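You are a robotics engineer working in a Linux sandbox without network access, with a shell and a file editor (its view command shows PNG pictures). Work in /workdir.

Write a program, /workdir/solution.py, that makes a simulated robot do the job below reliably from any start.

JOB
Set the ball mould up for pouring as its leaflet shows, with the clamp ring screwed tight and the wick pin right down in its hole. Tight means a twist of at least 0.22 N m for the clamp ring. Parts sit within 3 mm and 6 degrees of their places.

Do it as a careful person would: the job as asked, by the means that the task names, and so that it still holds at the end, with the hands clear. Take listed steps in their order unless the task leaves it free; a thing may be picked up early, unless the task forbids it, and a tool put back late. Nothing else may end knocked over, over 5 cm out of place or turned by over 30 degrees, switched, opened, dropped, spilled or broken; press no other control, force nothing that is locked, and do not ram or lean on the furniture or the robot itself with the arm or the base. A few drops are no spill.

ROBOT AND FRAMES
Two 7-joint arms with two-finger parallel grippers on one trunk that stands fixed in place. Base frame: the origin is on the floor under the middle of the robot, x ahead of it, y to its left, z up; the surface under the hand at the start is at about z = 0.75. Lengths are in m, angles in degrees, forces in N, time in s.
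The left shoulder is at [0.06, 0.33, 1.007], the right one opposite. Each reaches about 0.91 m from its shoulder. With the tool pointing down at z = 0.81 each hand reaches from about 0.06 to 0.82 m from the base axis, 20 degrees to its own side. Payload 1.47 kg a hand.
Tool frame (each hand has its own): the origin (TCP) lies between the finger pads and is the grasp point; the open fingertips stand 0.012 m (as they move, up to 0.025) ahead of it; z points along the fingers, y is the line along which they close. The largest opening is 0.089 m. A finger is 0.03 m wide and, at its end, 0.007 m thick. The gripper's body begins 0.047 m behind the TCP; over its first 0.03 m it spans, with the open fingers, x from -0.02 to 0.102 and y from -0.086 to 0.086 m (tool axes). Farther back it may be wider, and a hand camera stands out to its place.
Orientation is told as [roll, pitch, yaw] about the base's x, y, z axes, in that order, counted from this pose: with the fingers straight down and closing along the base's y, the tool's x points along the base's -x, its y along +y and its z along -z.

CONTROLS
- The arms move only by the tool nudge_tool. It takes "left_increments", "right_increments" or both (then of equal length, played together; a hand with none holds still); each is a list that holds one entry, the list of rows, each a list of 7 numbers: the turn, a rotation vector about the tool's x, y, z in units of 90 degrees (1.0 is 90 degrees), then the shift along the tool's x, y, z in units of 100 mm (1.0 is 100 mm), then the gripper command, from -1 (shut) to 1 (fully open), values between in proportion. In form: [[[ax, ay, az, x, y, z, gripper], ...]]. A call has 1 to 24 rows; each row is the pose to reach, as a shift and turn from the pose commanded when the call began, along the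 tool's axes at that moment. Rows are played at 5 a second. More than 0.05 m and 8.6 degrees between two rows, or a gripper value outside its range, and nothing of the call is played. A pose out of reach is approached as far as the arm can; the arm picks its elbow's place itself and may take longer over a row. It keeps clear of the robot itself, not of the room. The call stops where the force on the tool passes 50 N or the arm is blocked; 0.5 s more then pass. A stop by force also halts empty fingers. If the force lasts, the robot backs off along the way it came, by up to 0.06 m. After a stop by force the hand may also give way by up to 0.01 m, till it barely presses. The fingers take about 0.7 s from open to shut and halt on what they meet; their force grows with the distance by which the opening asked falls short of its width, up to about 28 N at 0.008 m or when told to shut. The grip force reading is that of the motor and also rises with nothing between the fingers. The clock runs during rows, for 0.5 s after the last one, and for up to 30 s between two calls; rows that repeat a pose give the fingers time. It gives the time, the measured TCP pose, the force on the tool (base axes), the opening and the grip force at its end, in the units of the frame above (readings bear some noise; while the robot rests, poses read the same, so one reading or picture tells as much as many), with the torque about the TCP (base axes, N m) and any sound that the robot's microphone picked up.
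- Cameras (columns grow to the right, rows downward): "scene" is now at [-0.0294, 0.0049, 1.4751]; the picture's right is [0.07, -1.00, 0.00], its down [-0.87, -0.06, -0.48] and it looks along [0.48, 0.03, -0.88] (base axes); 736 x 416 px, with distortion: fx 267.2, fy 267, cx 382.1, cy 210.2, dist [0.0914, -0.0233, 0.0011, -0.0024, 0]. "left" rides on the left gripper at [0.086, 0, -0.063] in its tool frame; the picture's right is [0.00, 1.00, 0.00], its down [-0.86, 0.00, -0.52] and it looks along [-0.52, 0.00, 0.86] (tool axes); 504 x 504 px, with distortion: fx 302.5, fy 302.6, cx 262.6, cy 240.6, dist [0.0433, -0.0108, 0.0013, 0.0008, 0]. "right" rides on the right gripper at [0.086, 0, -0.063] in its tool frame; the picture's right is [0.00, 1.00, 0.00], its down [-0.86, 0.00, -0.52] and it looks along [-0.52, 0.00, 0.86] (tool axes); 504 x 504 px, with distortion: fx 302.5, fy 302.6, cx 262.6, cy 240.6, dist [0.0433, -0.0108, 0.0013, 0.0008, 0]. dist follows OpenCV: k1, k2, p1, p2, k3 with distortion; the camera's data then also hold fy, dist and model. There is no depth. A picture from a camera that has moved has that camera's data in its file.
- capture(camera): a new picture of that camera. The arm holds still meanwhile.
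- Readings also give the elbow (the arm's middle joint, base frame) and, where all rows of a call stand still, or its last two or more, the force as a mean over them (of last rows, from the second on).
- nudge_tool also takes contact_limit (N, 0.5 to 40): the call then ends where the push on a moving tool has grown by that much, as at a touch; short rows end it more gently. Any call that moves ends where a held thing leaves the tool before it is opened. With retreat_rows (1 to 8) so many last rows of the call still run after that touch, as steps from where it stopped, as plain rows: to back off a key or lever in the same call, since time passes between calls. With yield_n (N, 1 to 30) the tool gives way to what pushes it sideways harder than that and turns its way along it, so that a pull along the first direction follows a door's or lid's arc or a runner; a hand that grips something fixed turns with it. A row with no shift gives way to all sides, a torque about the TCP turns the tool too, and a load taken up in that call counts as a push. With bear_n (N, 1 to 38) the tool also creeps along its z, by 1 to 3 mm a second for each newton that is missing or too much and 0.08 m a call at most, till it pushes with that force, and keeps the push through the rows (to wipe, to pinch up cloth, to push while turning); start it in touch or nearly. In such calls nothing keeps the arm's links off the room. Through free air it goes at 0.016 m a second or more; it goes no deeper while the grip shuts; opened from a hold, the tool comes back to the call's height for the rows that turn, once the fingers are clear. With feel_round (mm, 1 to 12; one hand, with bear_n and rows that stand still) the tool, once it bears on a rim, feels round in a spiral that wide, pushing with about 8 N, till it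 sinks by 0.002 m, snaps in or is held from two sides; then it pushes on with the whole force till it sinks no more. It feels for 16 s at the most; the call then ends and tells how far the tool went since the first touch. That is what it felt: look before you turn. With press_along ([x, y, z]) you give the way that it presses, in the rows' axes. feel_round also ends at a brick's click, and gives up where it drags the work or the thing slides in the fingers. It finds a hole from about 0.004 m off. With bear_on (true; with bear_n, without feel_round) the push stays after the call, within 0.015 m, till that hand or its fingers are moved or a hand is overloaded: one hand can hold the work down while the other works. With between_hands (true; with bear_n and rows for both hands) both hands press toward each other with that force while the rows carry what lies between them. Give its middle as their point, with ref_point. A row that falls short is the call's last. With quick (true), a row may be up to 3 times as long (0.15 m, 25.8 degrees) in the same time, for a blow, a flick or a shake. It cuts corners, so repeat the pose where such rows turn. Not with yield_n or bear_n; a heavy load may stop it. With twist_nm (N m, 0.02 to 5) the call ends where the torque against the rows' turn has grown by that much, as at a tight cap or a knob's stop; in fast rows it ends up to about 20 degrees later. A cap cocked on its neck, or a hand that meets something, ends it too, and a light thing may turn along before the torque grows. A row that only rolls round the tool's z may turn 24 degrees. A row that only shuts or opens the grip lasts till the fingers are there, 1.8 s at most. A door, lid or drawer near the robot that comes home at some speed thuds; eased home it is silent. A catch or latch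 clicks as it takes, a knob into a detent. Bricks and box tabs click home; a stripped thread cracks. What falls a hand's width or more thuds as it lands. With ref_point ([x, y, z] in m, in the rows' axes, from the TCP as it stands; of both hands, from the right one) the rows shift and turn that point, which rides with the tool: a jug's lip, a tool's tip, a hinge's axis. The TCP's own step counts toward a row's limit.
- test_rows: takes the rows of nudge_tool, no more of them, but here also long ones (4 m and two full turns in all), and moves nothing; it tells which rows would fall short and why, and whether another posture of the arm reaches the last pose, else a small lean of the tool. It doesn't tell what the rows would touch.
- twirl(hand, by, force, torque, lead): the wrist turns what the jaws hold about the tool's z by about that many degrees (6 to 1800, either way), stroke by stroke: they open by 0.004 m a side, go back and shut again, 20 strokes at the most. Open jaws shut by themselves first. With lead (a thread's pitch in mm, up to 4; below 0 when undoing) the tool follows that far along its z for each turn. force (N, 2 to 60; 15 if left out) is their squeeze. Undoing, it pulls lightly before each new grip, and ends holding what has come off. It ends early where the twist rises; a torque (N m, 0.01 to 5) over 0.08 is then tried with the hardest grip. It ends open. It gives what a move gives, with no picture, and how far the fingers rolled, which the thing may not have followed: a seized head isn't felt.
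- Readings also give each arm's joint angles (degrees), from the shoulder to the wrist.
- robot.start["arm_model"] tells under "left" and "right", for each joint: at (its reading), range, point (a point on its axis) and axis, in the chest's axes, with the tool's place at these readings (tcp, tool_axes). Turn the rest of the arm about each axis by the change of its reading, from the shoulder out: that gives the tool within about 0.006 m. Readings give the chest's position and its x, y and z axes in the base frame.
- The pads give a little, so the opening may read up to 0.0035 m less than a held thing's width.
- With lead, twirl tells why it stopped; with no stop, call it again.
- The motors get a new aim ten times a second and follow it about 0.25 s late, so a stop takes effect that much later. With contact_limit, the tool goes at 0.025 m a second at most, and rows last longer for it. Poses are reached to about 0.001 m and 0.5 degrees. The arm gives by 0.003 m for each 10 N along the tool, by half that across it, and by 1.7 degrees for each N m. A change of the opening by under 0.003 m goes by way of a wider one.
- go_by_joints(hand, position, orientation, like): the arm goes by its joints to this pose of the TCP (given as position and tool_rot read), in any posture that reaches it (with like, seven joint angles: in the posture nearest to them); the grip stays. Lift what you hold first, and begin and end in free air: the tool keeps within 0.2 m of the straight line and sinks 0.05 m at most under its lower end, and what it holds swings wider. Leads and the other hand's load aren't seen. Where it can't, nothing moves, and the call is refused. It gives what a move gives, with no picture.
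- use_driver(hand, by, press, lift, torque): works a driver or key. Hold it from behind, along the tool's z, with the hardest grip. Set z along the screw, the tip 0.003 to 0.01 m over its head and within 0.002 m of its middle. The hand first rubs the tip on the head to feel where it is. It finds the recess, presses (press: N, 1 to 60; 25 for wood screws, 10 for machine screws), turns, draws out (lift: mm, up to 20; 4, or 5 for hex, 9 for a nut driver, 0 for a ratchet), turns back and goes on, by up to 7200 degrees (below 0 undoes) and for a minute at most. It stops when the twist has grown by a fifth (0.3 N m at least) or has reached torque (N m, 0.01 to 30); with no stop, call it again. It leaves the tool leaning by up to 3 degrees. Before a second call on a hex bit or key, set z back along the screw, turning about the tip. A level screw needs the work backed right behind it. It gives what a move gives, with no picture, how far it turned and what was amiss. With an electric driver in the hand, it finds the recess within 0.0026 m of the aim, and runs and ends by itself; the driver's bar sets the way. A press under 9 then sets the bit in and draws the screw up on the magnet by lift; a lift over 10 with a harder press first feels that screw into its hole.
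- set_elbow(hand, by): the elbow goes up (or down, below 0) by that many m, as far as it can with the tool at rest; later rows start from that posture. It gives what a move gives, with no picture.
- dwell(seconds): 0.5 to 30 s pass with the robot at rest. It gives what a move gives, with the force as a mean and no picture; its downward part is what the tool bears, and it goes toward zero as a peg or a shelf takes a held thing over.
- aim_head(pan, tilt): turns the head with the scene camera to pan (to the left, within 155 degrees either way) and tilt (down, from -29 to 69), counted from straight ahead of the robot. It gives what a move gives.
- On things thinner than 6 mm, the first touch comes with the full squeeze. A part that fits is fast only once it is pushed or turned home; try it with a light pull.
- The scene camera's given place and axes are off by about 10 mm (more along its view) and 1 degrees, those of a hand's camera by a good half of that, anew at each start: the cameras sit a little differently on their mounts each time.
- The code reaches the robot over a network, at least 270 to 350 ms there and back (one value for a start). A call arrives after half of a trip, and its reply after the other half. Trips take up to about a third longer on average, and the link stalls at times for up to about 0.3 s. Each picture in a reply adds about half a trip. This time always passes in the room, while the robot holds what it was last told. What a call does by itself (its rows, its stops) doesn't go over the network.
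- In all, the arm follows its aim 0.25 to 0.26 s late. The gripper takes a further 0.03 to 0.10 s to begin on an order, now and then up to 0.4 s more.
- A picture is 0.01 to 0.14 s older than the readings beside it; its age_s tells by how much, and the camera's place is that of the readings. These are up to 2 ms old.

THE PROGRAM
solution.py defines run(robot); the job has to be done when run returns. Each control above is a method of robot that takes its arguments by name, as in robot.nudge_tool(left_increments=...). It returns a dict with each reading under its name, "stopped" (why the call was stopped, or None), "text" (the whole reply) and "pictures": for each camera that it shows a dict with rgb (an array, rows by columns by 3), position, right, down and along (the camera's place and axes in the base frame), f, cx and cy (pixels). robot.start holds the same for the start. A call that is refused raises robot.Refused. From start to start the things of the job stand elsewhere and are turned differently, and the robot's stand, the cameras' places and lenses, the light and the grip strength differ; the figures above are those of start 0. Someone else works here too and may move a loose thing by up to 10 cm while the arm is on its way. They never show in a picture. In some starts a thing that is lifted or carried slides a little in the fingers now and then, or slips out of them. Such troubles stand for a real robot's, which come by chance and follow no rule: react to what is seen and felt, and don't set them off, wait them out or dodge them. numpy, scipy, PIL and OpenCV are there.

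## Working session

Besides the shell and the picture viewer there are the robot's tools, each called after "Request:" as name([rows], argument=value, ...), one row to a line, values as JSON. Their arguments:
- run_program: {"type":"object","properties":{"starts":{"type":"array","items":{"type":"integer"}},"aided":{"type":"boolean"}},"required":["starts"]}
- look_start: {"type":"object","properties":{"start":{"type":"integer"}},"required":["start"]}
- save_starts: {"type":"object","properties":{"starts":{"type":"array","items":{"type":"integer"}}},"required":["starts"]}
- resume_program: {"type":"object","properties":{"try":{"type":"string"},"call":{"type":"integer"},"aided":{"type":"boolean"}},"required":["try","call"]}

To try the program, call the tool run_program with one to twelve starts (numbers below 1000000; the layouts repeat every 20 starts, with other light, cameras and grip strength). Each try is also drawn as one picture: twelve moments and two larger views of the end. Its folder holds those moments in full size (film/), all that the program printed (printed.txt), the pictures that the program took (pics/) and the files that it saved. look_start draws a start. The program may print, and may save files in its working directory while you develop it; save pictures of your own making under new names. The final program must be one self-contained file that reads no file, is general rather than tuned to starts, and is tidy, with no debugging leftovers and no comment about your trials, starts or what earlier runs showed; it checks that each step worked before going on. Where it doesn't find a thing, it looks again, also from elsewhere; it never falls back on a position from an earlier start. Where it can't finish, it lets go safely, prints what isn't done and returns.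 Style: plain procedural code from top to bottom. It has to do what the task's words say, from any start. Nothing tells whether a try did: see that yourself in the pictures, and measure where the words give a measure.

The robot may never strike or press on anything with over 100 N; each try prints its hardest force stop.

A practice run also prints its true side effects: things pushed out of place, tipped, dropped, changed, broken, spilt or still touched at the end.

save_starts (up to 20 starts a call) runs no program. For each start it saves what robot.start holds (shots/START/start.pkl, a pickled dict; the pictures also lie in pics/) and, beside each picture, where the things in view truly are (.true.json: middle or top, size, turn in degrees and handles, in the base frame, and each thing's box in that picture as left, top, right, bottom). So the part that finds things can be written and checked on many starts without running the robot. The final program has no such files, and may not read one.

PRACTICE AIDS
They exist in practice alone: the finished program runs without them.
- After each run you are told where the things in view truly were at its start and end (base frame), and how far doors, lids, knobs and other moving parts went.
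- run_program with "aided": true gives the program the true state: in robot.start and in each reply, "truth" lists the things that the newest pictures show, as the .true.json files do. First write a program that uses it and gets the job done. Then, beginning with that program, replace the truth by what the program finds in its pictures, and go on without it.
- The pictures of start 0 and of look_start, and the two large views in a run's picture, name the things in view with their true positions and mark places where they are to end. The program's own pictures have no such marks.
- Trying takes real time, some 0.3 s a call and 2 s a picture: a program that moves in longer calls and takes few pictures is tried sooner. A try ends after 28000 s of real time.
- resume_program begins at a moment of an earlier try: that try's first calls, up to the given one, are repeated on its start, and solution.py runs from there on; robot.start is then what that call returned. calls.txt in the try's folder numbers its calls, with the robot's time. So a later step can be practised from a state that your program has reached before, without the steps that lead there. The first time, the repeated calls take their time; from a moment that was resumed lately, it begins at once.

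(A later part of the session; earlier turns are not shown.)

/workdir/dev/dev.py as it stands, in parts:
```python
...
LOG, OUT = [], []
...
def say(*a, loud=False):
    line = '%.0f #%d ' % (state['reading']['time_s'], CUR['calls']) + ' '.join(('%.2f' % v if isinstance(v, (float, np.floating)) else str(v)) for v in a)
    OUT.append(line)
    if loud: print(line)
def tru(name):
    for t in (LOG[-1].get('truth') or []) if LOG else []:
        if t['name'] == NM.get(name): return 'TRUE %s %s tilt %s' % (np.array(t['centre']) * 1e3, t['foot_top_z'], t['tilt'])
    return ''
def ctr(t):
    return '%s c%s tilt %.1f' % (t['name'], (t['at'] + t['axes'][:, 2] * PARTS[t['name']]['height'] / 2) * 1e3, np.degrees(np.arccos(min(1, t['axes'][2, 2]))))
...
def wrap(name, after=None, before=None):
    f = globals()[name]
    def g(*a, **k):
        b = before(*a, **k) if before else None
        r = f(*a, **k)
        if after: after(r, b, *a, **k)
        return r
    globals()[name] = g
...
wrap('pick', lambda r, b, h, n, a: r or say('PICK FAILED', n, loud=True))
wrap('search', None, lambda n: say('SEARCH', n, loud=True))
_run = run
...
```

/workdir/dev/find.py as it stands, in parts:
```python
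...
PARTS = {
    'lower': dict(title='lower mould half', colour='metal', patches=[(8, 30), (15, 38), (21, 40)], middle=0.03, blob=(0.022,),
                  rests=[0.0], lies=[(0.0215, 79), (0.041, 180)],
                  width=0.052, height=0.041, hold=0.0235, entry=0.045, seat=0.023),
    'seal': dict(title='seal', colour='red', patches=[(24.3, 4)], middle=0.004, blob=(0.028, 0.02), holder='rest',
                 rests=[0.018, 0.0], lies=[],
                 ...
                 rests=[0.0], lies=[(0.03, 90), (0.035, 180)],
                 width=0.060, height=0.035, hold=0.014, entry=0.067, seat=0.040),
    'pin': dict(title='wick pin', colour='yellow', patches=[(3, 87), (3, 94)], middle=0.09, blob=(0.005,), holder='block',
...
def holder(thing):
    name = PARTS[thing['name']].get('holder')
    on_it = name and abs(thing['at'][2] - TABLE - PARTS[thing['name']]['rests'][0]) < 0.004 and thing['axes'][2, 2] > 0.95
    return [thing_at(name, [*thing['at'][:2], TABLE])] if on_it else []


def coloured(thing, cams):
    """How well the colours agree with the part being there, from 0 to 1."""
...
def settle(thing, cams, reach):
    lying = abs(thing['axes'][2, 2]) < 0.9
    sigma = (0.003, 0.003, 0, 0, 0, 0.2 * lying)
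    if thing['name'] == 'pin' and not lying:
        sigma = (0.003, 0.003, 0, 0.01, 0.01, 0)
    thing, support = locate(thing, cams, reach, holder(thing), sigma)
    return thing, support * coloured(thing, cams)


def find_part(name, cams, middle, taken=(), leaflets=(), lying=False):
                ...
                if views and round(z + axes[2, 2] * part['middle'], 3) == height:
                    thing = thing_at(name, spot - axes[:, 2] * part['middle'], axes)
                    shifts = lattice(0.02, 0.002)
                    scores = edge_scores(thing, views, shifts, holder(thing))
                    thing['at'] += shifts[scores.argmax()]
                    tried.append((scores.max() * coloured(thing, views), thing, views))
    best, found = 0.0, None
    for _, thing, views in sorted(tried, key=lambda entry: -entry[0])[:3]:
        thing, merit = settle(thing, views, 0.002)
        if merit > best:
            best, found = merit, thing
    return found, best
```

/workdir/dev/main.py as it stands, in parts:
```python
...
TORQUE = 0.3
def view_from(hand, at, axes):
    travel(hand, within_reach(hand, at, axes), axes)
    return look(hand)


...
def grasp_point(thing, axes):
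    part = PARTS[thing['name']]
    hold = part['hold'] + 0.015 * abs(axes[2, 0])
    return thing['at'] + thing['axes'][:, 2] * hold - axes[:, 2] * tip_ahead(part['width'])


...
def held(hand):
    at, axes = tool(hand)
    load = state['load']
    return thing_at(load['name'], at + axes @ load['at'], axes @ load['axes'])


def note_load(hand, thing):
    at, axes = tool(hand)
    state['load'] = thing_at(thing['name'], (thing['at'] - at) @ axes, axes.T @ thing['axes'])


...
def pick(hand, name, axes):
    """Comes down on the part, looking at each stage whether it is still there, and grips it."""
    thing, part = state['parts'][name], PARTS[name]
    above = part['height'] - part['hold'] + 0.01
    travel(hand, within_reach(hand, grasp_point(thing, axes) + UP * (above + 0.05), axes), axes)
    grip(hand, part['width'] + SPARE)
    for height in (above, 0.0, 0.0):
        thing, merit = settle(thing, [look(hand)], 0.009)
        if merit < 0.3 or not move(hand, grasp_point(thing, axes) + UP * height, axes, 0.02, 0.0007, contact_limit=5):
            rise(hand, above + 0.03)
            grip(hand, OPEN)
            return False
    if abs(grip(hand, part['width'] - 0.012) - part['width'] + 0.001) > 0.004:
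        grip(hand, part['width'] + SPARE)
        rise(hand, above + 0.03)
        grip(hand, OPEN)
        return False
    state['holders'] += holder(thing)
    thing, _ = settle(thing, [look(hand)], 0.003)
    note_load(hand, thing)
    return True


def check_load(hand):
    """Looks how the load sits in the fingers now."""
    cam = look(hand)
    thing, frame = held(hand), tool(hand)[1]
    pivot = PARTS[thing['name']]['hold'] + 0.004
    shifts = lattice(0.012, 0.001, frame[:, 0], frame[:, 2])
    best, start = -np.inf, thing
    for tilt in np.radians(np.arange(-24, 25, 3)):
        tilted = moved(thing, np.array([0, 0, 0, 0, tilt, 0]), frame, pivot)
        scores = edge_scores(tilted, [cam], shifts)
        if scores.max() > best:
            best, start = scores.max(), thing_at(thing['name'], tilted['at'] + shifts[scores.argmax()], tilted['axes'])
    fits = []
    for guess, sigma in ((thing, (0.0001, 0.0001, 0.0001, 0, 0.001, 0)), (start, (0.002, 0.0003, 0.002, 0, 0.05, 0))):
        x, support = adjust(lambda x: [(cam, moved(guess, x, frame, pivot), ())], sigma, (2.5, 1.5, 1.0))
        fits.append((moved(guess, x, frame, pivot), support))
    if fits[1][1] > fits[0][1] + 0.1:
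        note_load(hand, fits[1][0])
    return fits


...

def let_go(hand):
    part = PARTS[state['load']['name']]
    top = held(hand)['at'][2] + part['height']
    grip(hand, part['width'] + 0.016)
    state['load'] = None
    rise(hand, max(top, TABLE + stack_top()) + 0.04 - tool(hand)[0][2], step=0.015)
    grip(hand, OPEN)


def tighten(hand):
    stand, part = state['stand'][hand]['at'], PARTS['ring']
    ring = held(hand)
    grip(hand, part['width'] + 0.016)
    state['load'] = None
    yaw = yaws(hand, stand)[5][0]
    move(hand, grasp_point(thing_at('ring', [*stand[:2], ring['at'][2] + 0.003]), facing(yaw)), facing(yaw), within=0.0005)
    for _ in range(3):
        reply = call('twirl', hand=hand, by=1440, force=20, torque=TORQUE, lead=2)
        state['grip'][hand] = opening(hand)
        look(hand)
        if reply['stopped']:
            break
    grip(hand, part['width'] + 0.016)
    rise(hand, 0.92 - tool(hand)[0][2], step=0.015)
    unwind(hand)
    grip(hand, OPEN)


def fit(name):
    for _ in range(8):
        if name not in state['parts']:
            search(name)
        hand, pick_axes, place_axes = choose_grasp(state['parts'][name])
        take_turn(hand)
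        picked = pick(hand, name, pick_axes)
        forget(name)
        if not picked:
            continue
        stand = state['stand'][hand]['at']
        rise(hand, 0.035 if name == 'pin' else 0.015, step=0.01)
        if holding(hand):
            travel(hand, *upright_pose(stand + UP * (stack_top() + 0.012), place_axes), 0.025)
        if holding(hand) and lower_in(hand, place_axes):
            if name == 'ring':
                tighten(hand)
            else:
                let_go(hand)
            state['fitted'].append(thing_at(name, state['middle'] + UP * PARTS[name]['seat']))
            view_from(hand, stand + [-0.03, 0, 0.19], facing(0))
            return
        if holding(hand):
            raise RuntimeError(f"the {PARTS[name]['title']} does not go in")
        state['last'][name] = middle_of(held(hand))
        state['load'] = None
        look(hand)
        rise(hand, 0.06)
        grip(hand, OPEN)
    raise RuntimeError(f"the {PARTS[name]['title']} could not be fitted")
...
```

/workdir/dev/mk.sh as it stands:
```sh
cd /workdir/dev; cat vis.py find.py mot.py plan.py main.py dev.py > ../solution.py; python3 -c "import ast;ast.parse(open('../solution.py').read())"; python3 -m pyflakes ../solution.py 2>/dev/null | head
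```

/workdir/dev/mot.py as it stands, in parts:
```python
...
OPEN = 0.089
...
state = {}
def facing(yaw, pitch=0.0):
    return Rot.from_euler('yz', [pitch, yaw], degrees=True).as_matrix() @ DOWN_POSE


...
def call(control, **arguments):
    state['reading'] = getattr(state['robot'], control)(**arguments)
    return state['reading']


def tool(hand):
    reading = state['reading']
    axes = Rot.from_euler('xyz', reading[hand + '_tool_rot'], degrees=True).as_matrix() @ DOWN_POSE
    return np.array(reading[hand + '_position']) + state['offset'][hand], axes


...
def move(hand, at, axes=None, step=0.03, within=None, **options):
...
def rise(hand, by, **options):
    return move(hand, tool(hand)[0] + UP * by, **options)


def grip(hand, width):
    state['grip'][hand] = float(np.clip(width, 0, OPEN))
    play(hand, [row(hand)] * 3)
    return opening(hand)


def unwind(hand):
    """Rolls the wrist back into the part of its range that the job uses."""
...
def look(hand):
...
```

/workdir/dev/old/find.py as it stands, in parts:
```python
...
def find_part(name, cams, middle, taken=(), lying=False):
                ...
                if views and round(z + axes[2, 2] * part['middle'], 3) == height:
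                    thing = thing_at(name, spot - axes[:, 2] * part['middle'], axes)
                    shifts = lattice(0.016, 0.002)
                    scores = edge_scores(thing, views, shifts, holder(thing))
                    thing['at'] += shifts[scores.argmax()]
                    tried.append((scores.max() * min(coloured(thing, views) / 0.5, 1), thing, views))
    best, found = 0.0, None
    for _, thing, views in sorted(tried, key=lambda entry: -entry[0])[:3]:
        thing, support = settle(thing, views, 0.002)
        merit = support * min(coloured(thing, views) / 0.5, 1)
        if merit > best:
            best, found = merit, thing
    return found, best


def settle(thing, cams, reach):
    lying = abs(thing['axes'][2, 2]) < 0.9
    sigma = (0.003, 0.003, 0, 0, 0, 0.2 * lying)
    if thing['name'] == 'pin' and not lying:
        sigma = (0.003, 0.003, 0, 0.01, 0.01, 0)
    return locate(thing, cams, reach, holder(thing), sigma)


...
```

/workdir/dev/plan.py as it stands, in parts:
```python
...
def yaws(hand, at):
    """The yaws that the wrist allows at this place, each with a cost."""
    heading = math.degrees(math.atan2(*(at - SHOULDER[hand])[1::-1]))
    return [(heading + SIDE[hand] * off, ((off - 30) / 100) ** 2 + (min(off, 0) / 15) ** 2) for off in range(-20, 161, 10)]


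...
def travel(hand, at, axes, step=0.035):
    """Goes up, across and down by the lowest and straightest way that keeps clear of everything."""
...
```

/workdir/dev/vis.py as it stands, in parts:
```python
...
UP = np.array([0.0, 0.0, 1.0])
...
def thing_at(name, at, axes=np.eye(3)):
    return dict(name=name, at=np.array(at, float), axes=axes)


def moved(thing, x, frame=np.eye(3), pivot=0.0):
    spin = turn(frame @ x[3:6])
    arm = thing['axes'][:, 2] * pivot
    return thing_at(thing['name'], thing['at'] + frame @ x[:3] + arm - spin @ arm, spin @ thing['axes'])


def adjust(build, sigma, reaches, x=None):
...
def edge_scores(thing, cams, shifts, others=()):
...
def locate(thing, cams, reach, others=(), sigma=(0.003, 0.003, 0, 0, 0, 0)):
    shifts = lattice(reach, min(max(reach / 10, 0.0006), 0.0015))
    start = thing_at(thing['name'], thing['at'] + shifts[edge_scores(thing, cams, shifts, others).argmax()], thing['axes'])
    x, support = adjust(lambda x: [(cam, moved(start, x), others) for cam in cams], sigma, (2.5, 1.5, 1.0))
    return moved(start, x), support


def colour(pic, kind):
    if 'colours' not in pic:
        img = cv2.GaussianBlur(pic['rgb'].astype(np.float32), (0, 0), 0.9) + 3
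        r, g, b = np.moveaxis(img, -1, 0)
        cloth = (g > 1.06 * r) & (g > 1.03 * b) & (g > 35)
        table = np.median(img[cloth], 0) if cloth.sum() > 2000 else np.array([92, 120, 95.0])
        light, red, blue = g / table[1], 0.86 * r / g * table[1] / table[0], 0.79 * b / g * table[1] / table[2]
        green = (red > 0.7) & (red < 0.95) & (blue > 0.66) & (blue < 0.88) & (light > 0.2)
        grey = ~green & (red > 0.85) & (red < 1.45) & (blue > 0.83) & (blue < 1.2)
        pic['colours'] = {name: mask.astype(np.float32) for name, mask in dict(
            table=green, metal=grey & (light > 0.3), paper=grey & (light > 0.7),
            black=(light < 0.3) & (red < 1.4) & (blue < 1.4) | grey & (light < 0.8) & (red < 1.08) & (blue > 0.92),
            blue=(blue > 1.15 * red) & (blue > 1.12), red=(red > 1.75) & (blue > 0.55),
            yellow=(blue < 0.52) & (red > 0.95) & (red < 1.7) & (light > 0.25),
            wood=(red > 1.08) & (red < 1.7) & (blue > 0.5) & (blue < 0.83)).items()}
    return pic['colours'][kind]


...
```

Request:
resume_program(try="007_start0", call=159)

```text
start 0: the program ran to its end; ended at 433 s after 7 calls; force stops 1, the hardest at 50 N; side effects: none; picture: runs/008_start0/film.png
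truly, at the start (base frame, m): lower mould half middle [0.351, 0.107, 0.77], turned 159.0 degrees; upper mould half middle [0.269, -0.016, 0.774], turned -138.0 degrees; mould seal middle [0.456, 0.119, 0.77], turned 80.0 degrees; wick pin middle [0.377, -0.073, 0.807], turned 112.0 degrees; clamp ring middle [0.359, -0.183, 0.767], turned -33.0 degrees; seal rest middle [0.456, 0.119, 0.761], turned 80.0 degrees; ball mould leaflet middle [0.655, 0.098, 0.883], turned -84.0 degrees; advent candle middle [0.44, 0.355, 0.808], turned 90.0 degrees; wooden star middle [0.36, 0.355, 0.808], turned -90.0 degrees; star block middle [0.4, 0.355, 0.765], turned -90.0 degrees; pin block middle [0.378, -0.074, 0.767], turned -68.0 degrees; candle cup middle [0.31, 0.492, 0.778], turned 90.0 degrees
truly, at the end (base frame, m): lower mould half middle [0.46, 0.011, 0.794], turned -121.0 degrees; upper mould half middle [0.46, 0.011, 0.832], turned 6.0 degrees; mould seal middle [0.46, 0.011, 0.806], turned 142.0 degrees; wick pin middle [0.377, -0.073, 0.807], turned 112.0 degrees; clamp ring middle [0.46, 0.01, 0.806], turned -47.0 degrees; seal rest middle [0.455, 0.118, 0.761], turned 80.0 degrees; pin block middle [0.378, -0.074, 0.767], turned -68.0 degrees; ball mould leaflet middle [0.655, 0.098, 0.883], turned -84.0 degrees; wooden star middle [0.36, 0.355, 0.808], turned -90.0 degrees; candle cup middle [0.31, 0.492, 0.778], turned 90.0 degrees; advent candle middle [0.44, 0.355, 0.808], turned 90.0 degrees; candle cup middle [0.31, 0.544, 0.778], turned 90.0 degrees; star block middle [0.4, 0.355, 0.765], turned -90.0 degrees; candle cup middle [0.31, 0.596, 0.778], turned 90.0 degrees; cup block middle [0.31, 0.57, 0.761], turned -90.0 degrees; stepped holder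 middle [0.47, 0.57, 0.786], turned -90.0 degrees
0.3 327.1 [0.4589, 0.0094, 0.855] [-0.3, 2.3, 168.3] [0.04, -0.02, 0.03] , tilt: [0.1, 56.1] | stops so far: 1, the hardest at 50 N | fingers rolled: 180.0 | strokes: 3
0.3 345.0 [0.4599, 0.0099, 0.8554] [-0.4, 2.3, 168.0] [0.0, -0.03, 0.02] , tilt: [0.1, 56.1] | stops so far: 1, the hardest at 50 N | fingers rolled: 180.0 | strokes: 3
0.4 362.8 [0.4597, 0.0108, 0.8559] [-0.6, 2.4, 167.7] [0.0, 0.0, 0.02] , tilt: [0.1, 56.1] | stops so far: 1, the hardest at 50 N | fingers rolled: 180.0 | strokes: 3
0.5 380.1 [0.4585, 0.0111, 0.8561] [-0.4, 3.0, 167.9] [-0.01, 0.02, -0.02] , tilt: [0.1, 56.1] | stops so far: 1, the hardest at 50 N | fingers rolled: 180.0 | strokes: 3
0.7 397.6 [0.4583, 0.0102, 0.8568] [-0.5, 2.6, 167.6] [0.01, 0.01, 0.01] , tilt: [0.1, 56.1] | stops so far: 1, the hardest at 50 N | fingers rolled: 180.0 | strokes: 3
1.0 415.1 [0.4587, 0.009, 0.8567] [-0.7, 2.7, 167.3] [0.03, -0.03, 0.0] , tilt: [0.1, 56.1] | stops so far: 1, the hardest at 50 N | fingers rolled: 180.0 | strokes: 3
1.5 432.6 [0.4588, 0.0105, 0.8574] [-1.0, 2.4, 167.3] [0.02, -0.02, -0.05] , tilt: [0.1, 56.1] | stops so far: 1, the hardest at 50 N | fingers rolled: 180.0 | strokes: 3
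```

```bash
cd /workdir; ls runs/008_start0 runs/008_start0/film; tail -22 runs/008_start0/calls.txt | cut -c1-200; sed -n 148,160p runs/007_start0/calls.txt
```

```text
runs/008_start0:
calls.txt
film
film.png
printed.txt
solution.py

runs/008_start0/film:
00_0s.png
01_19s.png
02_43s.png
03_85s.png
04_101s.png
05_124s.png
06_155s.png
07_184s.png
08_216s.png
09_252s.png
10_345s.png
11_433s.png
145 239.6 s capture
146 241.4 s nudge_tool
147 246.7 s nudge_tool
148 247.0 s capture
149 251.2 s nudge_tool
150 252.4 s nudge_tool
151 253.6 s nudge_tool
152 255.0 s nudge_tool
153 261.6 s nudge_tool
154 261.8 s capture
155 263.6 s nudge_tool
156 265.8 s nudge_tool
157 267.0 s nudge_tool
158 268.2 s nudge_tool
159 309.8 s twirl
160 327.1 s twirl
161 345.0 s twirl
162 362.8 s twirl
163 380.1 s twirl
164 397.6 s twirl
165 415.1 s twirl
166 432.6 s twirl
148 251.4 s capture
149 255.6 s nudge_tool
150 256.9 s nudge_tool
151 258.1 s nudge_tool
152 260.8 s nudge_tool
153 278.0 s nudge_tool
154 278.4 s capture
155 280.6 s nudge_tool
156 282.8 s nudge_tool
157 284.1 s nudge_tool
158 285.2 s nudge_tool
159 354.9 s twirl
160 355.2 s capture
```

View /workdir/runs/008_start0/film.png

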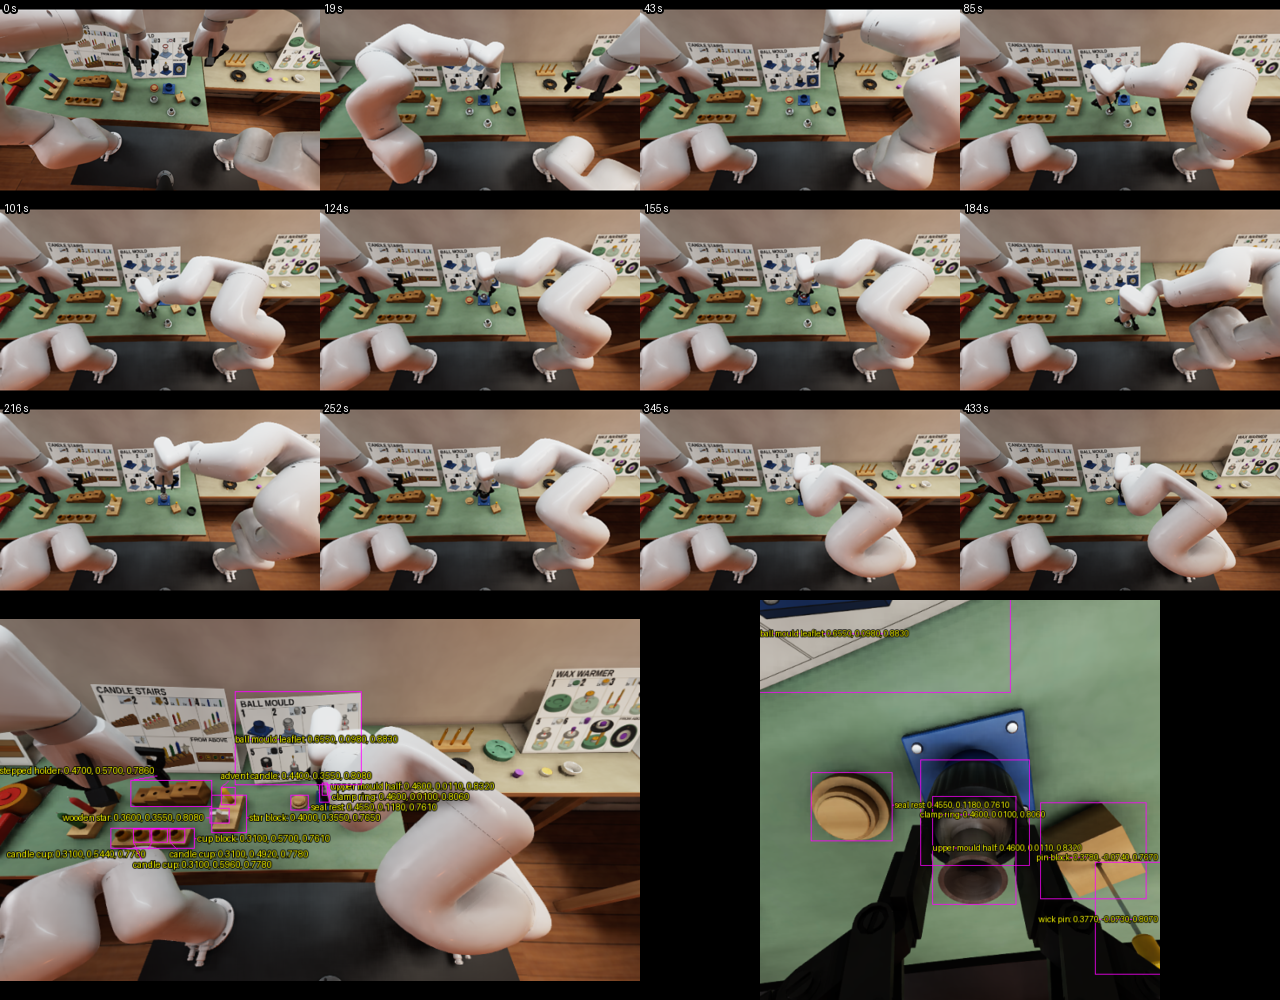

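```bash
cd /workdir/dev; python3 - <<'E'
import re
s=open('vis.py').read()
s=s.replace("yellow=(blue < 0.52) & (red > 0.95) & (red < 1.7) & (light > 0.25),","yellow=(blue < 0.48) & (red > 0.95) & (red < 2.3) & (light > 0.2),")
open('vis.py','w').write(s)
s=open('find.py').read()
s=s.replace("""    thing, support = locate(thing, cams, reach, holder(thing), sigma)
    return thing, support * coloured(thing, cams)
""","""    return locate(thing, cams, reach, holder(thing), sigma)
""").replace("""        thing, merit = settle(thing, views, 0.002)
        if merit > best:""","""        thing, support = settle(thing, views, 0.002)
        merit = support * coloured(thing, views)
        if merit > best:""").replace("entry=0.067, seat=0.040","entry=0.067, seat=0.0425")
open('find.py','w').write(s)
s=open('main.py').read()
s=s.replace("""        thing, merit = settle(thing, [look(hand)], 0.009)
        if merit < 0.3 or""","""        thing, support = settle(thing, [look(hand)], 0.009)
        if support < 0.25 or""")
s=s.replace("""    thing, _ = settle(thing, [look(hand)], 0.003)
    note_load(hand, thing)
    return True""","""    at, axes = tool(hand)
    thing['at'] -= axes[:, 1] * ((thing['at'] + thing['axes'][:, 2] * part['hold'] - at) @ axes[:, 1])
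    note_load(hand, thing)
    check_load(hand)
    return True""")
s=s.replace("""    for guess, sigma in ((thing, (0.0001, 0.0001, 0.0001, 0, 0.001, 0)), (start, (0.002, 0.0003, 0.002, 0, 0.05, 0))):
        x, support = adjust(lambda x: [(cam, moved(guess, x, frame, pivot), ())], sigma, (2.5, 1.5, 1.0))
        fits.append((moved(guess, x, frame, pivot), support))
    if fits[1][1] > fits[0][1] + 0.1:
        note_load(hand, fits[1][0])
""","""    for guess, sigma in ((thing, (0.0003, 0.0001, 0.0003, 0.001, 0.002, 0)), (start, (0.002, 0.0003, 0.002, 0.002, 0.05, 0))):
        x, support = adjust(lambda x: [(cam, moved(guess, x, frame, pivot), ())], sigma, (2.5, 1.5, 1.0))
        fits.append((moved(guess, x, frame, pivot), support))
    note_load(hand, fits[int(fits[1][1] > fits[0][1] + 0.08)][0])
""")
a=s.index("def tighten"); b=s.index("def fit(")
s=s[:a]+'''def measure(hand, name, height, cams):
    """Where a part sits on the stand, from pictures: (the part, its foot's height, how well it fits them)."""
    stand = state['stand'][hand]
    others = [stand] + [dict(thing, at=thing['at'] - state['middle'] + stand['at']) for thing in state['fitted']]
    guess = thing_at(name, stand['at'] + UP * height)
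    shifts = np.arange(-0.008, 0.0081, 0.0007)[:, None] * UP
    guess['at'] += shifts[edge_scores(guess, cams, shifts, others).argmax()]
    x, support = adjust(lambda x: [(cam, moved(guess, x), others) for cam in cams],
                        (0.0003, 0.0003, 0.002, 0.03, 0.03, 0), (2.5, 1.5, 1.0))
    thing = moved(guess, x)
    return thing, thing['at'][2] - stand['at'][2], support


def inspect(hand, name, height):
    stand = state['stand'][hand]['at']
    cams = [view_from(hand, stand + UP * 0.165 - facing(yaw)[:, 0] * -0.02, facing(yaw)) for yaw, _ in yaws(hand, stand)[2:12:9]]
    return measure(hand, name, height, cams)


def tighten(hand, height):
    """Screws the ring down; True once the twist is reached with the ring down on the mould."""
    stand, gap = state['stand'][hand]['at'], PARTS['ring']['width'] + 0.016
    for _ in range(4):
        axes = facing(yaws(hand, stand)[5][0])
        at = grasp_point(thing_at('ring', stand + UP * (height + 0.002)), axes)
        travel(hand, at + UP * 0.06, axes)
        grip(hand, gap)
        move(hand, at, axes, 0.02, 0.0005, contact_limit=5)
        reply = call('twirl', hand=hand, by=1440, force=20, torque=TORQUE, lead=2)
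        grip(hand, gap)
        rise(hand, 0.92 - tool(hand)[0][2], step=0.015)
        unwind(hand)
        grip(hand, OPEN)
        _, height, support = inspect(hand, 'ring', 0.039)
        if 'torque' in (reply['stopped'] or '') and height < 0.0385:
            return True
    return False


'''+s[b:]
s=s.replace("""            if name == 'ring':
                tighten(hand)
            else:
                let_go(hand)
            state['fitted'].append(thing_at(name, state['middle'] + UP * PARTS[name]['seat']))
            view_from(hand, stand + [-0.03, 0, 0.19], facing(0))
""","""            let_go(hand)
            _, height, support = inspect(hand, name, PARTS[name]['seat'])
            if name == 'ring':
                tighten(hand, height)
            state['fitted'].append(thing_at(name, state['middle'] + UP * PARTS[name]['seat']))
""")
open('main.py','w').write(s)
s=open('dev.py').read()
s=s.replace("wrap('search'","wrap('measure', lambda r, b, h, n, *a: (LOG[-1].update(things=[r[0]]), say('  measure', ctr(r[0]), 'h', r[1] * 1e3, r[2], tru(n))))\nwrap('search'")
open('dev.py','w').write(s)
E
sh mk.sh
```

```text
(no output)
```

Request:
run_program(starts=[1,4,6,10], aided=true)

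```text
start 1: the program ran to its end; ended at 469 s after 211 calls; force stops 0; side effects: none; picture: runs/009_start1/film.png
truly, at the start (base frame, m): lower mould half middle [0.352, 0.097, 0.77], turned 75.0 degrees; upper mould half middle [0.443, -0.013, 0.774], turned -118.0 degrees; mould seal middle [0.587, 0.074, 0.77], turned 117.0 degrees; wick pin middle [0.6, -0.192, 0.807], turned 77.0 degrees; clamp ring middle [0.415, -0.143, 0.767], turned 167.0 degrees; pin block middle [0.601, -0.193, 0.767], turned -103.0 degrees; wooden star middle [0.46, 0.305, 0.808], turned -90.0 degrees; advent candle middle [0.54, 0.305, 0.808], turned 90.0 degrees; seal rest middle [0.587, 0.074, 0.761], turned 117.0 degrees; star block middle [0.5, 0.305, 0.765], turned -90.0 degrees; dish ring middle [0.71, -0.57, 0.768], turned -70.0 degrees; ring rest middle [0.71, -0.57, 0.757], turned -90.0 degrees; candle cup middle [0.41, 0.442, 0.778], turned 90.0 degrees
truly, at the end (base frame, m): lower mould half middle [0.56, -0.04, 0.793], turned 49.0 degrees; upper mould half middle [0.56, -0.04, 0.832], turned -128.0 degrees; mould seal middle [0.56, -0.04, 0.805], turned 79.0 degrees; wick pin middle [0.539, -0.039, 0.856], turned 92.0 degrees; clamp ring middle [0.56, -0.04, 0.803], turned 148.0 degrees; candle cup middle [0.41, 0.442, 0.778], turned 90.0 degrees; wooden star middle [0.46, 0.305, 0.808], turned -90.0 degrees; candle cup middle [0.41, 0.494, 0.778], turned 90.0 degrees; candle cup middle [0.41, 0.546, 0.778], turned 90.0 degrees; cup block middle [0.41, 0.52, 0.761], turned -90.0 degrees; candle cup middle [0.41, 0.598, 0.778], turned 90.0 degrees; advent candle middle [0.54, 0.305, 0.808], turned 90.0 degrees; star block middle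 [0.5, 0.305, 0.765], turned -90.0 degrees; stepped holder middle [0.57, 0.52, 0.786], turned -90.0 degrees

start 4: the program ran to its end; ended at 522 s after 236 calls; force stops 0; side effects: none; picture: runs/009_start4/film.png
truly, at the start (base frame, m): lower mould half middle [0.326, 0.282, 0.77], turned 159.0 degrees; upper mould half middle [0.54, 0.261, 0.774], turned 3.0 degrees; mould seal middle [0.332, 0.184, 0.77], turned 83.0 degrees; wick pin middle [0.521, 0.004, 0.807], turned 94.0 degrees; clamp ring middle [0.405, -0.023, 0.767], turned -126.0 degrees; advent candle middle [0.44, 0.455, 0.808], turned 90.0 degrees; wooden star middle [0.36, 0.455, 0.808], turned -90.0 degrees; star block middle [0.4, 0.455, 0.765], turned -90.0 degrees; stepped holder middle [0.47, 0.67, 0.786], turned -90.0 degrees; candle cup middle [0.31, 0.592, 0.778], turned 90.0 degrees; pin block middle [0.521, 0.003, 0.767], turned -86.0 degrees; candle cup middle [0.31, 0.644, 0.778], turned 90.0 degrees; cup block middle [0.31, 0.67, 0.761], turned -90.0 degrees; candle stairs leaflet middle [0.688, 0.67, 0.883], turned -90.0 degrees; ball mould leaflet middle [0.692, 0.189, 0.883], turned -90.0 degrees; seal rest middle [0.332, 0.184, 0.761], turned 83.0 degrees
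truly, at the end (base frame, m): upper mould half middle [0.46, 0.11, 0.832], turned 3.0 degrees; wick pin middle [0.459, 0.112, 0.826], turned 105.0 degrees; clamp ring middle [0.46, 0.11, 0.803], turned -129.0 degrees; wooden star middle [0.36, 0.455, 0.808], turned -90.0 degrees; advent candle middle [0.44, 0.455, 0.808], turned 90.0 degrees; star block middle [0.4, 0.455, 0.765], turned -90.0 degrees; candle cup middle [0.31, 0.592, 0.778], turned 90.0 degrees; candle cup middle [0.31, 0.644, 0.778], turned 90.0 degrees; seal rest middle [0.331, 0.185, 0.761], turned 83.0 degrees; cup block middle [0.31, 0.67, 0.761], turned -90.0 degrees; candle cup middle [0.31, 0.696, 0.778], turned 90.0 degrees; stepped holder middle [0.47, 0.67, 0.786], turned -90.0 degrees

start 6: the program ran to its end; ended at 515 s after 231 calls; force stops 0; side effects: none; picture: runs/009_start6/film.png
truly, at the start (base frame, m): lower mould half middle [0.513, -0.04, 0.77], turned 50.0 degrees; upper mould half middle [0.501, 0.063, 0.774], turned -129.0 degrees; mould seal middle [0.636, 0.126, 0.77], turned 66.0 degrees; wick pin middle [0.582, -0.111, 0.807], turned 25.0 degrees; clamp ring middle [0.461, -0.145, 0.767], turned -104.0 degrees; pin block middle [0.581, -0.112, 0.767], turned -155.0 degrees; seal rest middle [0.636, 0.126, 0.761], turned 66.0 degrees; dish ring middle [0.382, -0.481, 0.768], turned -115.0 degrees; ring rest middle [0.382, -0.481, 0.757], turned -135.0 degrees; warmer leg middle [0.509, -0.538, 0.81], turned 45.0 degrees
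truly, at the end (base frame, m): upper mould half middle [0.65, 0.0, 0.832], turned -127.0 degrees; wick pin middle [0.677, -0.011, 0.827], turned 14.0 degrees; clamp ring middle [0.651, 0.0, 0.803], turned -104.0 degrees; dish ring middle [0.382, -0.481, 0.768], turned -115.0 degrees; ring rest middle [0.382, -0.481, 0.757], turned -135.0 degrees; warmer leg middle [0.474, -0.573, 0.81], turned 45.0 degrees; warmer leg middle [0.509, -0.538, 0.81], turned 45.0 degrees; leg block middle [0.474, -0.573, 0.761], turned -135.0 degrees

start 10: the program ran to its end; ended at 584 s after 263 calls; force stops 0; side effects: none; picture: runs/009_start10/film.png
truly, at the start (base frame, m): lower mould half middle [0.449, 0.045, 0.77], turned -173.0 degrees; upper mould half middle [0.492, -0.05, 0.774], turned 113.0 degrees; mould seal middle [0.711, 0.058, 0.77], turned 28.0 degrees; wick pin middle [0.416, -0.141, 0.807], turned 71.0 degrees; clamp ring middle [0.315, -0.063, 0.767], turned -125.0 degrees; pin block middle [0.416, -0.142, 0.767], turned -109.0 degrees; seal rest middle [0.711, 0.058, 0.761], turned 28.0 degrees; wooden star middle [0.753, 0.244, 0.808], turned -135.0 degrees; dish ring middle [0.311, -0.552, 0.768], turned -115.0 degrees; advent candle middle [0.81, 0.187, 0.808], turned 45.0 degrees; ring rest middle [0.311, -0.552, 0.757], turned -135.0 degrees; star block middle [0.781, 0.216, 0.765], turned -135.0 degrees
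truly, at the end (base frame, m): upper mould half middle [0.58, -0.071, 0.832], turned 148.0 degrees; wick pin middle [0.582, -0.071, 0.826], turned 97.0 degrees; clamp ring middle [0.58, -0.071, 0.803], turned -127.0 degrees; dish ring middle [0.311, -0.552, 0.768], turned -115.0 degrees; ring rest middle [0.311, -0.552, 0.757], turned -135.0 degrees; warmer leg middle [0.438, -0.608, 0.81], turned 45.0 degrees; warmer leg middle [0.403, -0.644, 0.81], turned 45.0 degrees; leg block middle [0.403, -0.644, 0.761], turned -135.0 degrees; pin block middle [0.417, -0.141, 0.767], turned -109.0 degrees
101 #43 PICK FAILED lower
101 #43 SEARCH lower
```

```bash
cd /workdir; for s in 1 6; do echo == $s; sed -n '/FIT ring/,$p' runs/009_start$s/trace.txt | cut -c1-260; done; grep -h measure runs/009_start{1,4,6,10}/trace.txt | cut -c1-150
```

```text
== 1
237 #130 FIT ring
237 #130   grasp right [ 0.   0.  -2.2] [0.  0.  0.1]
242 #133   settle ring c[ 414.7 -142.7  767.5] tilt 0.0 0.91 TRUE [ 415. -143.  767.] [0.75, 0.785] tilt 0
247 #136   settle ring c[ 414.7 -142.6  767.5] tilt 0.0 0.69 TRUE [ 415. -143.  767.] [0.75, 0.785] tilt 0
250 #138   settle ring c[ 414.6 -142.3  767.5] tilt 0.0 0.49 TRUE [ 415. -143.  767.] [0.75, 0.785] tilt 0
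255 #142   look held ring c[ 414.6 -142.6  767.5] tilt 0.0 w 59.00 21.20 TRUE [ 415. -142.  768.] [0.75, 0.785] tilt 0
255 #142   check ring c[ 414.6 -142.5  767.8] tilt 0.0 0.42 ring c[ 414.5 -142.5  768. ] tilt 0.2 0.45
263 #145   look held ring c[557.8 -39.6 885.4] tilt 0.1 w 59.00 21.20 TRUE [558. -39. 885.] [0.868, 0.903] tilt 0
263 #145   check ring c[558.1 -39.5 885.7] tilt 0.1 0.53 ring c[558.  -39.4 885.8] tilt 0.3 0.61
267 #147    nudge_tool  right [560.2 -39.9 826.3] [-0.1, 0.4, 0.2] F [0.2, 0.2, 0.4] T [0.03, -0.03, 0.02] w 59.00 21.30 | stopped in row 9 (right hand): the force on the tool changed by as much as was asked []
270 #148   look held ring c[559.9 -39.7 809.9] tilt 0.1 w 59.00 21.30 TRUE [560. -40. 809.] [0.792, 0.827] tilt 0
282 #155   measure ring c[559.2 -39.9 809.7] tilt 0.2 h 41.99 0.82 TRUE [560. -40. 809.] [0.792, 0.827] tilt 0
294 #162    twirl  right [559.7 -40.  823.5] [0.3, -0.2, -138.5] F [0.5, 0.9, 0.1] T [0.02, -0.05, 0.01] w 74.00 0.10 | the twist at the wrist rose to the torque asked for [('fingers rolled', 1083.0), ('strokes', 8)]
379 #170   measure ring c[559.1 -39.9 803.8] tilt 0.1 h 36.09 0.73 TRUE [560. -40. 803.] [0.786, 0.821] tilt 0
379 #170   done TRUE [560. -40. 803.] [0.786, 0.821] tilt 0
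379 #170 FIT pin
379 #170   grasp right [  0.    0.  -15.8] [0.  0.  0.1]
384 #173   settle pin c[ 599.1 -192.1  807. ] tilt 1.0 0.90 TRUE [ 600. -192.  807.] [0.758, 0.856] tilt 1
390 #177   settle pin c[ 599.4 -191.9  807. ] tilt 1.1 0.91 TRUE [ 600. -192.  807.] [0.758, 0.856] tilt 1
393 #179   settle pin c[ 599.5 -191.8  807. ] tilt 1.1 0.92 TRUE [ 600. -192.  807.] [0.758, 0.856] tilt 1
398 #183   look held pin c[ 599.5 -191.8  807. ] tilt 1.1 w 11.90 20.70 TRUE [ 600. -192.  807.] [0.758, 0.856] tilt 1
398 #183   check pin c[ 599.6 -191.8  807. ] tilt 1.1 0.70 pin c[ 603.5 -192.8  810.4] tilt 10.2 0.87
405 #186   look held pin c[559.2 -39.6 916.4] tilt 0.2 w 11.90 20.60 TRUE [556. -40. 913.] [0.864, 0.963] tilt 9
405 #186   check pin c[559.3 -39.6 916.4] tilt 0.3 0.84 pin c[561.7 -39.6 922.9] tilt 9.8 0.92
412 #191    nudge_tool  right [571.8 -41.1 889.2] [1.3, 19.6, 0.4] F [-0.2, 0.0, -0.6] T [-0.01, -0.02, 0.02] w 11.50 20.50 | stopped in row 19 (right hand): the force on the tool changed by as much as was asked []
416 #192    nudge_tool feel right [577.2 -38.2 881.2] [1.4, 20.8, 0.9] F [1.2, 3.0, 6.6] T [0.07, 0.12, -0.13] w 11.50 21.00 | None []
434 #193   look held pin c[564.4 -37.5 833.4] tilt 1.1 w 11.50 21.00 TRUE [532. -38. 854.] [0.836, 0.872] tilt 77
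437 #195   look held pin c[558.6 -42.  913.2] tilt 0.5 w 11.50 20.70 TRUE [526. -42. 933.] [0.914, 0.951] tilt 76
437 #195   check pin c[558.6 -41.8 913.1] tilt 0.5 0.49 pin c[550.2 -41.6 906.6] tilt 4.3 0.60
444 #200    nudge_tool  right [585.3 -39.2 880.2] [1.0, 24.3, 0.6] F [-0.1, -1.1, 0.1] T [0.0, 0.01, 0.01] w 11.50 21.00 | stopped in row 23 (right hand): the force on the tool changed by as much as was asked []
450 #201   look held pin c[560.8 -38.5 827.3] tilt 0.1 w 11.50 21.00 TRUE [539. -39. 856.] [0.841, 0.871] tilt 81
462 #208   measure pin c[559.1 -40.3 830.3] tilt 0.5 h 31.08 0.22 TRUE [539. -39. 856.] [0.841, 0.871] tilt 81
462 #208   done TRUE [539. -39. 856.] [0.841, 0.871] tilt 81
== 6
248 #135 FIT ring
248 #135   grasp left [  0.    0.  -19.9] [0.  0.  0.8]
254 #138   settle ring c[ 461.1 -144.1  767.5] tilt 0.0 0.93 TRUE [ 461. -145.  767.] [0.75, 0.785] tilt 0
260 #142   settle ring c[ 461.  -144.3  767.5] tilt 0.0 0.76 TRUE [ 461. -145.  767.] [0.75, 0.785] tilt 0
266 #146   settle ring c[ 461.1 -144.   767.5] tilt 0.0 0.51 TRUE [ 461. -145.  767.] [0.75, 0.785] tilt 0
273 #152   look held ring c[ 461.1 -144.   767.5] tilt 0.0 w 59.60 27.70 TRUE [ 461. -145.  768.] [0.75, 0.785] tilt 0
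273 #152   check ring c[ 461.3 -143.9  767.8] tilt 0.0 0.47 ring c[ 461.3 -143.6  767.8] tilt 0.0 0.51
281 #155   look held ring c[652.9   2.5 885.3] tilt 0.3 w 59.60 27.60 TRUE [652.   2. 885.] [0.867, 0.903] tilt 0
281 #155   check ring c[652.7   2.5 885.1] tilt 0.3 0.50 ring c[652.7   2.5 885.2] tilt 0.6 0.53
290 #160    nudge_tool  left [651.1  -0.1 827.2] [-0.1, 0.2, 0.9] F [-0.1, -0.4, 0.4] T [-0.01, -0.04, 0.0] w 59.60 27.60 | stopped in row 9 (left hand): the force on the tool changed by as much as was asked []
292 #161   look held ring c[650.4   0.6 809.7] tilt 0.2 w 59.60 27.60 TRUE [651.   0. 809.] [0.792, 0.827] tilt 0
305 #168   measure ring c[651.    0.5 809.5] tilt 0.1 h 41.94 0.78 TRUE [651.   0. 809.] [0.792, 0.827] tilt 0
317 #175    twirl  left [649.   -0.  825.9] [0.5, -0.1, -19.4] F [0.3, 0.7, 0.4] T [0.0, 0.03, -0.01] w 74.20 0.20 | None [('fingers rolled', 920.0), ('strokes', 6)]
389 #182   measure ring c[651.1   0.7 804. ] tilt 0.2 h 36.50 0.66 TRUE [651.   0. 804.] [0.787, 0.822] tilt 0
400 #187    twirl  left [650.5  -0.4 823.2] [0.2, -0.1, 62.0] F [0.6, 0.3, -0.4] T [0.04, -0.01, 0.03] w 73.80 0.10 | the twist at the wrist rose to the torque asked for [('fingers rolled', 156.0), ('strokes', 3)]
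438 #195   measure ring c[651.3   0.6 802.8] tilt 0.4 h 35.31 0.62 TRUE [651.   0. 803.] [0.786, 0.821] tilt 0
438 #195   done TRUE [651.   0. 803.] [0.786, 0.821] tilt 0
438 #195 FIT pin
438 #195   grasp right [ 0.   0.  -7.3] [ 0.   0.  -0.8]
451 #201   settle pin c[ 581.5 -111.1  807. ] tilt 1.3 0.91 TRUE [ 582. -111.  807.] [0.758, 0.856] tilt 1
458 #206   settle pin c[ 581.9 -111.1  807. ] tilt 1.4 0.90 TRUE [ 582. -111.  807.] [0.758, 0.856] tilt 1
461 #208   settle pin c[ 581.7 -111.3  807. ] tilt 1.4 0.96 TRUE [ 582. -111.  807.] [0.758, 0.856] tilt 1
466 #212   look held pin c[ 581.8 -110.6  807. ] tilt 1.4 w 12.10 27.80 TRUE [ 582. -109.  807.] [0.758, 0.856] tilt 1
466 #212   check pin c[ 581.8 -110.6  807. ] tilt 1.3 0.19 pin c[ 579.7 -110.3  820.4] tilt 15.6 0.26
473 #215   look held pin c[649.1  -1.7 916.3] tilt 0.2 w 11.80 27.80 TRUE [657.  -1. 917.] [0.867, 0.966] tilt 11
473 #215   check pin c[649.3  -1.7 916.5] tilt 0.2 0.49 pin c[646.1  -1.7 925.5] tilt 8.6 0.41
479 #220    nudge_tool  right [650.8  -0.7 926.8] [1.1, 0.0, -0.5] F [0.4, 1.0, 1.1] T [0.01, -0.06, -0.01] w 11.80 28.50 | stopped in row 13 (right hand): the force on the tool changed by as much as was asked []
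482 #221    nudge_tool feel right [658.   -8.2 883.4] [-0.8, -4.3, 0.1] F [1.0, -0.8, 1.2] T [-0.05, -0.06, 0.02] w 11.80 27.90 | stopped in row 4 (right hand): it sank and bears again, or is held from two sides []
498 #222   look held pin c[662.6 -10.2 823.8] tilt 5.2 w 11.80 27.90 TRUE [680.  -9. 830.] [0.785, 0.876] tilt 32
510 #229   measure pin c[650.1  -0.4 827.1] tilt 0.1 h 28.35 0.19 TRUE [677. -11. 827.] [0.779, 0.875] tilt 22
510 #229   done TRUE [677. -11. 827.] [0.779, 0.875] tilt 22
139 #68   measure lower c[559.4 -39.6 793.8] tilt 0.4 h 23.04 0.80 TRUE [560. -39. 794.] [0.773, 0.814] tilt 0
186 #98   measure seal c[559.5 -39.4 805.5] tilt 1.1 h 52.78 0.76 TRUE [560. -39. 806.] [0.803, 0.808] tilt 0
237 #130   measure upper c[559.6 -40.  832.4] tilt 0.1 h 58.22 0.89 TRUE [560. -40. 832.] [0.808, 0.856] tilt 0
282 #155   measure ring c[559.2 -39.9 809.7] tilt 0.2 h 41.99 0.82 TRUE [560. -40. 809.] [0.792, 0.827] tilt 0
379 #170   measure ring c[559.1 -39.9 803.8] tilt 0.1 h 36.09 0.73 TRUE [560. -40. 803.] [0.786, 0.821] tilt 0
462 #208   measure pin c[559.1 -40.3 830.3] tilt 0.5 h 31.08 0.22 TRUE [539. -39. 856.] [0.841, 0.871] tilt 81
146 #69   measure lower c[460.5 110.7 794.4] tilt 0.6 h 23.51 0.79 TRUE [461. 110. 794.] [0.773, 0.814] tilt 0
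200 #104   measure seal c[461.  110.8 806.3] tilt 1.2 h 53.39 0.62 TRUE [461. 110. 806.] [0.803, 0.808] tilt 0
262 #141   measure upper c[458.9 108.7 832.3] tilt 0.4 h 58.31 0.87 TRUE [459. 109. 832.] [0.808, 0.856] tilt 0
317 #173   measure ring c[460.  109.3 809.6] tilt 0.1 h 42.08 0.77 TRUE [460. 110. 809.] [0.792, 0.827] tilt 0
400 #186   measure ring c[459.9 109.4 804.2] tilt 0.2 h 36.69 0.71 TRUE [460. 110. 804.] [0.787, 0.822] tilt 0
450 #200   measure ring c[459.7 109.4 803.8] tilt 0.1 h 36.27 0.72 TRUE [460. 110. 803.] [0.786, 0.821] tilt 0
515 #233   measure pin c[460.2 109.3 827.3] tilt 0.1 h 28.32 0.23 TRUE [459. 112. 826.] [0.777, 0.875] tilt 3
139 #67   measure lower c[650.5  -0.4 793.3] tilt 0.6 h 23.06 0.69 TRUE [651.   0. 794.] [0.773, 0.814] tilt 0
195 #101   measure seal c[651.7   0.2 805.4] tilt 1.8 h 52.86 0.52 TRUE [652.  -1. 806.] [0.803, 0.808] tilt 0
248 #135   measure upper c[652.3   0.5 832.3] tilt 0.1 h 58.24 0.85 TRUE [652.   0. 832.] [0.808, 0.856] tilt 0
305 #168   measure ring c[651.    0.5 809.5] tilt 0.1 h 41.94 0.78 TRUE [651.   0. 809.] [0.792, 0.827] tilt 0
389 #182   measure ring c[651.1   0.7 804. ] tilt 0.2 h 36.50 0.66 TRUE [651.   0. 804.] [0.787, 0.822] tilt 0
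438 #195   measure ring c[651.3   0.6 802.8] tilt 0.4 h 35.31 0.62 TRUE [651.   0. 803.] [0.786, 0.821] tilt 0
510 #229   measure pin c[650.1  -0.4 827.1] tilt 0.1 h 28.35 0.19 TRUE [677. -11. 827.] [0.779, 0.875] tilt 22
151 #76   measure lower c[580.2 -69.4 793.8] tilt 0.9 h 23.07 0.75 TRUE [580. -70. 794.] [0.773, 0.814] tilt 0
209 #111   measure seal c[579.9 -71.7 805.4] tilt 0.9 h 52.79 0.73 TRUE [580. -71. 806.] [0.803, 0.808] tilt 0
260 #143   measure upper c[579.3 -71.2 833. ] tilt 0.0 h 58.89 0.91 TRUE [580. -70. 832.] [0.808, 0.856] tilt 0
319 #177   measure ring c[579.6 -71.8 809.9] tilt 0.1 h 42.29 0.81 TRUE [580. -71. 809.] [0.792, 0.827] tilt 0
402 #191   measure ring c[579.6 -71.8 804.6] tilt 0.3 h 37.00 0.73 TRUE [580. -71. 804.] [0.787, 0.822] tilt 0
453 #206   measure ring c[579.7 -71.8 803.6] tilt 0.5 h 36.09 0.70 TRUE [580. -71. 803.] [0.786, 0.821] tilt 0
576 #260   measure pin c[579.8 -71.9 829.7] tilt 0.1 h 30.64 0.23 TRUE [582. -71. 826.] [0.777, 0.875] tilt 3
```

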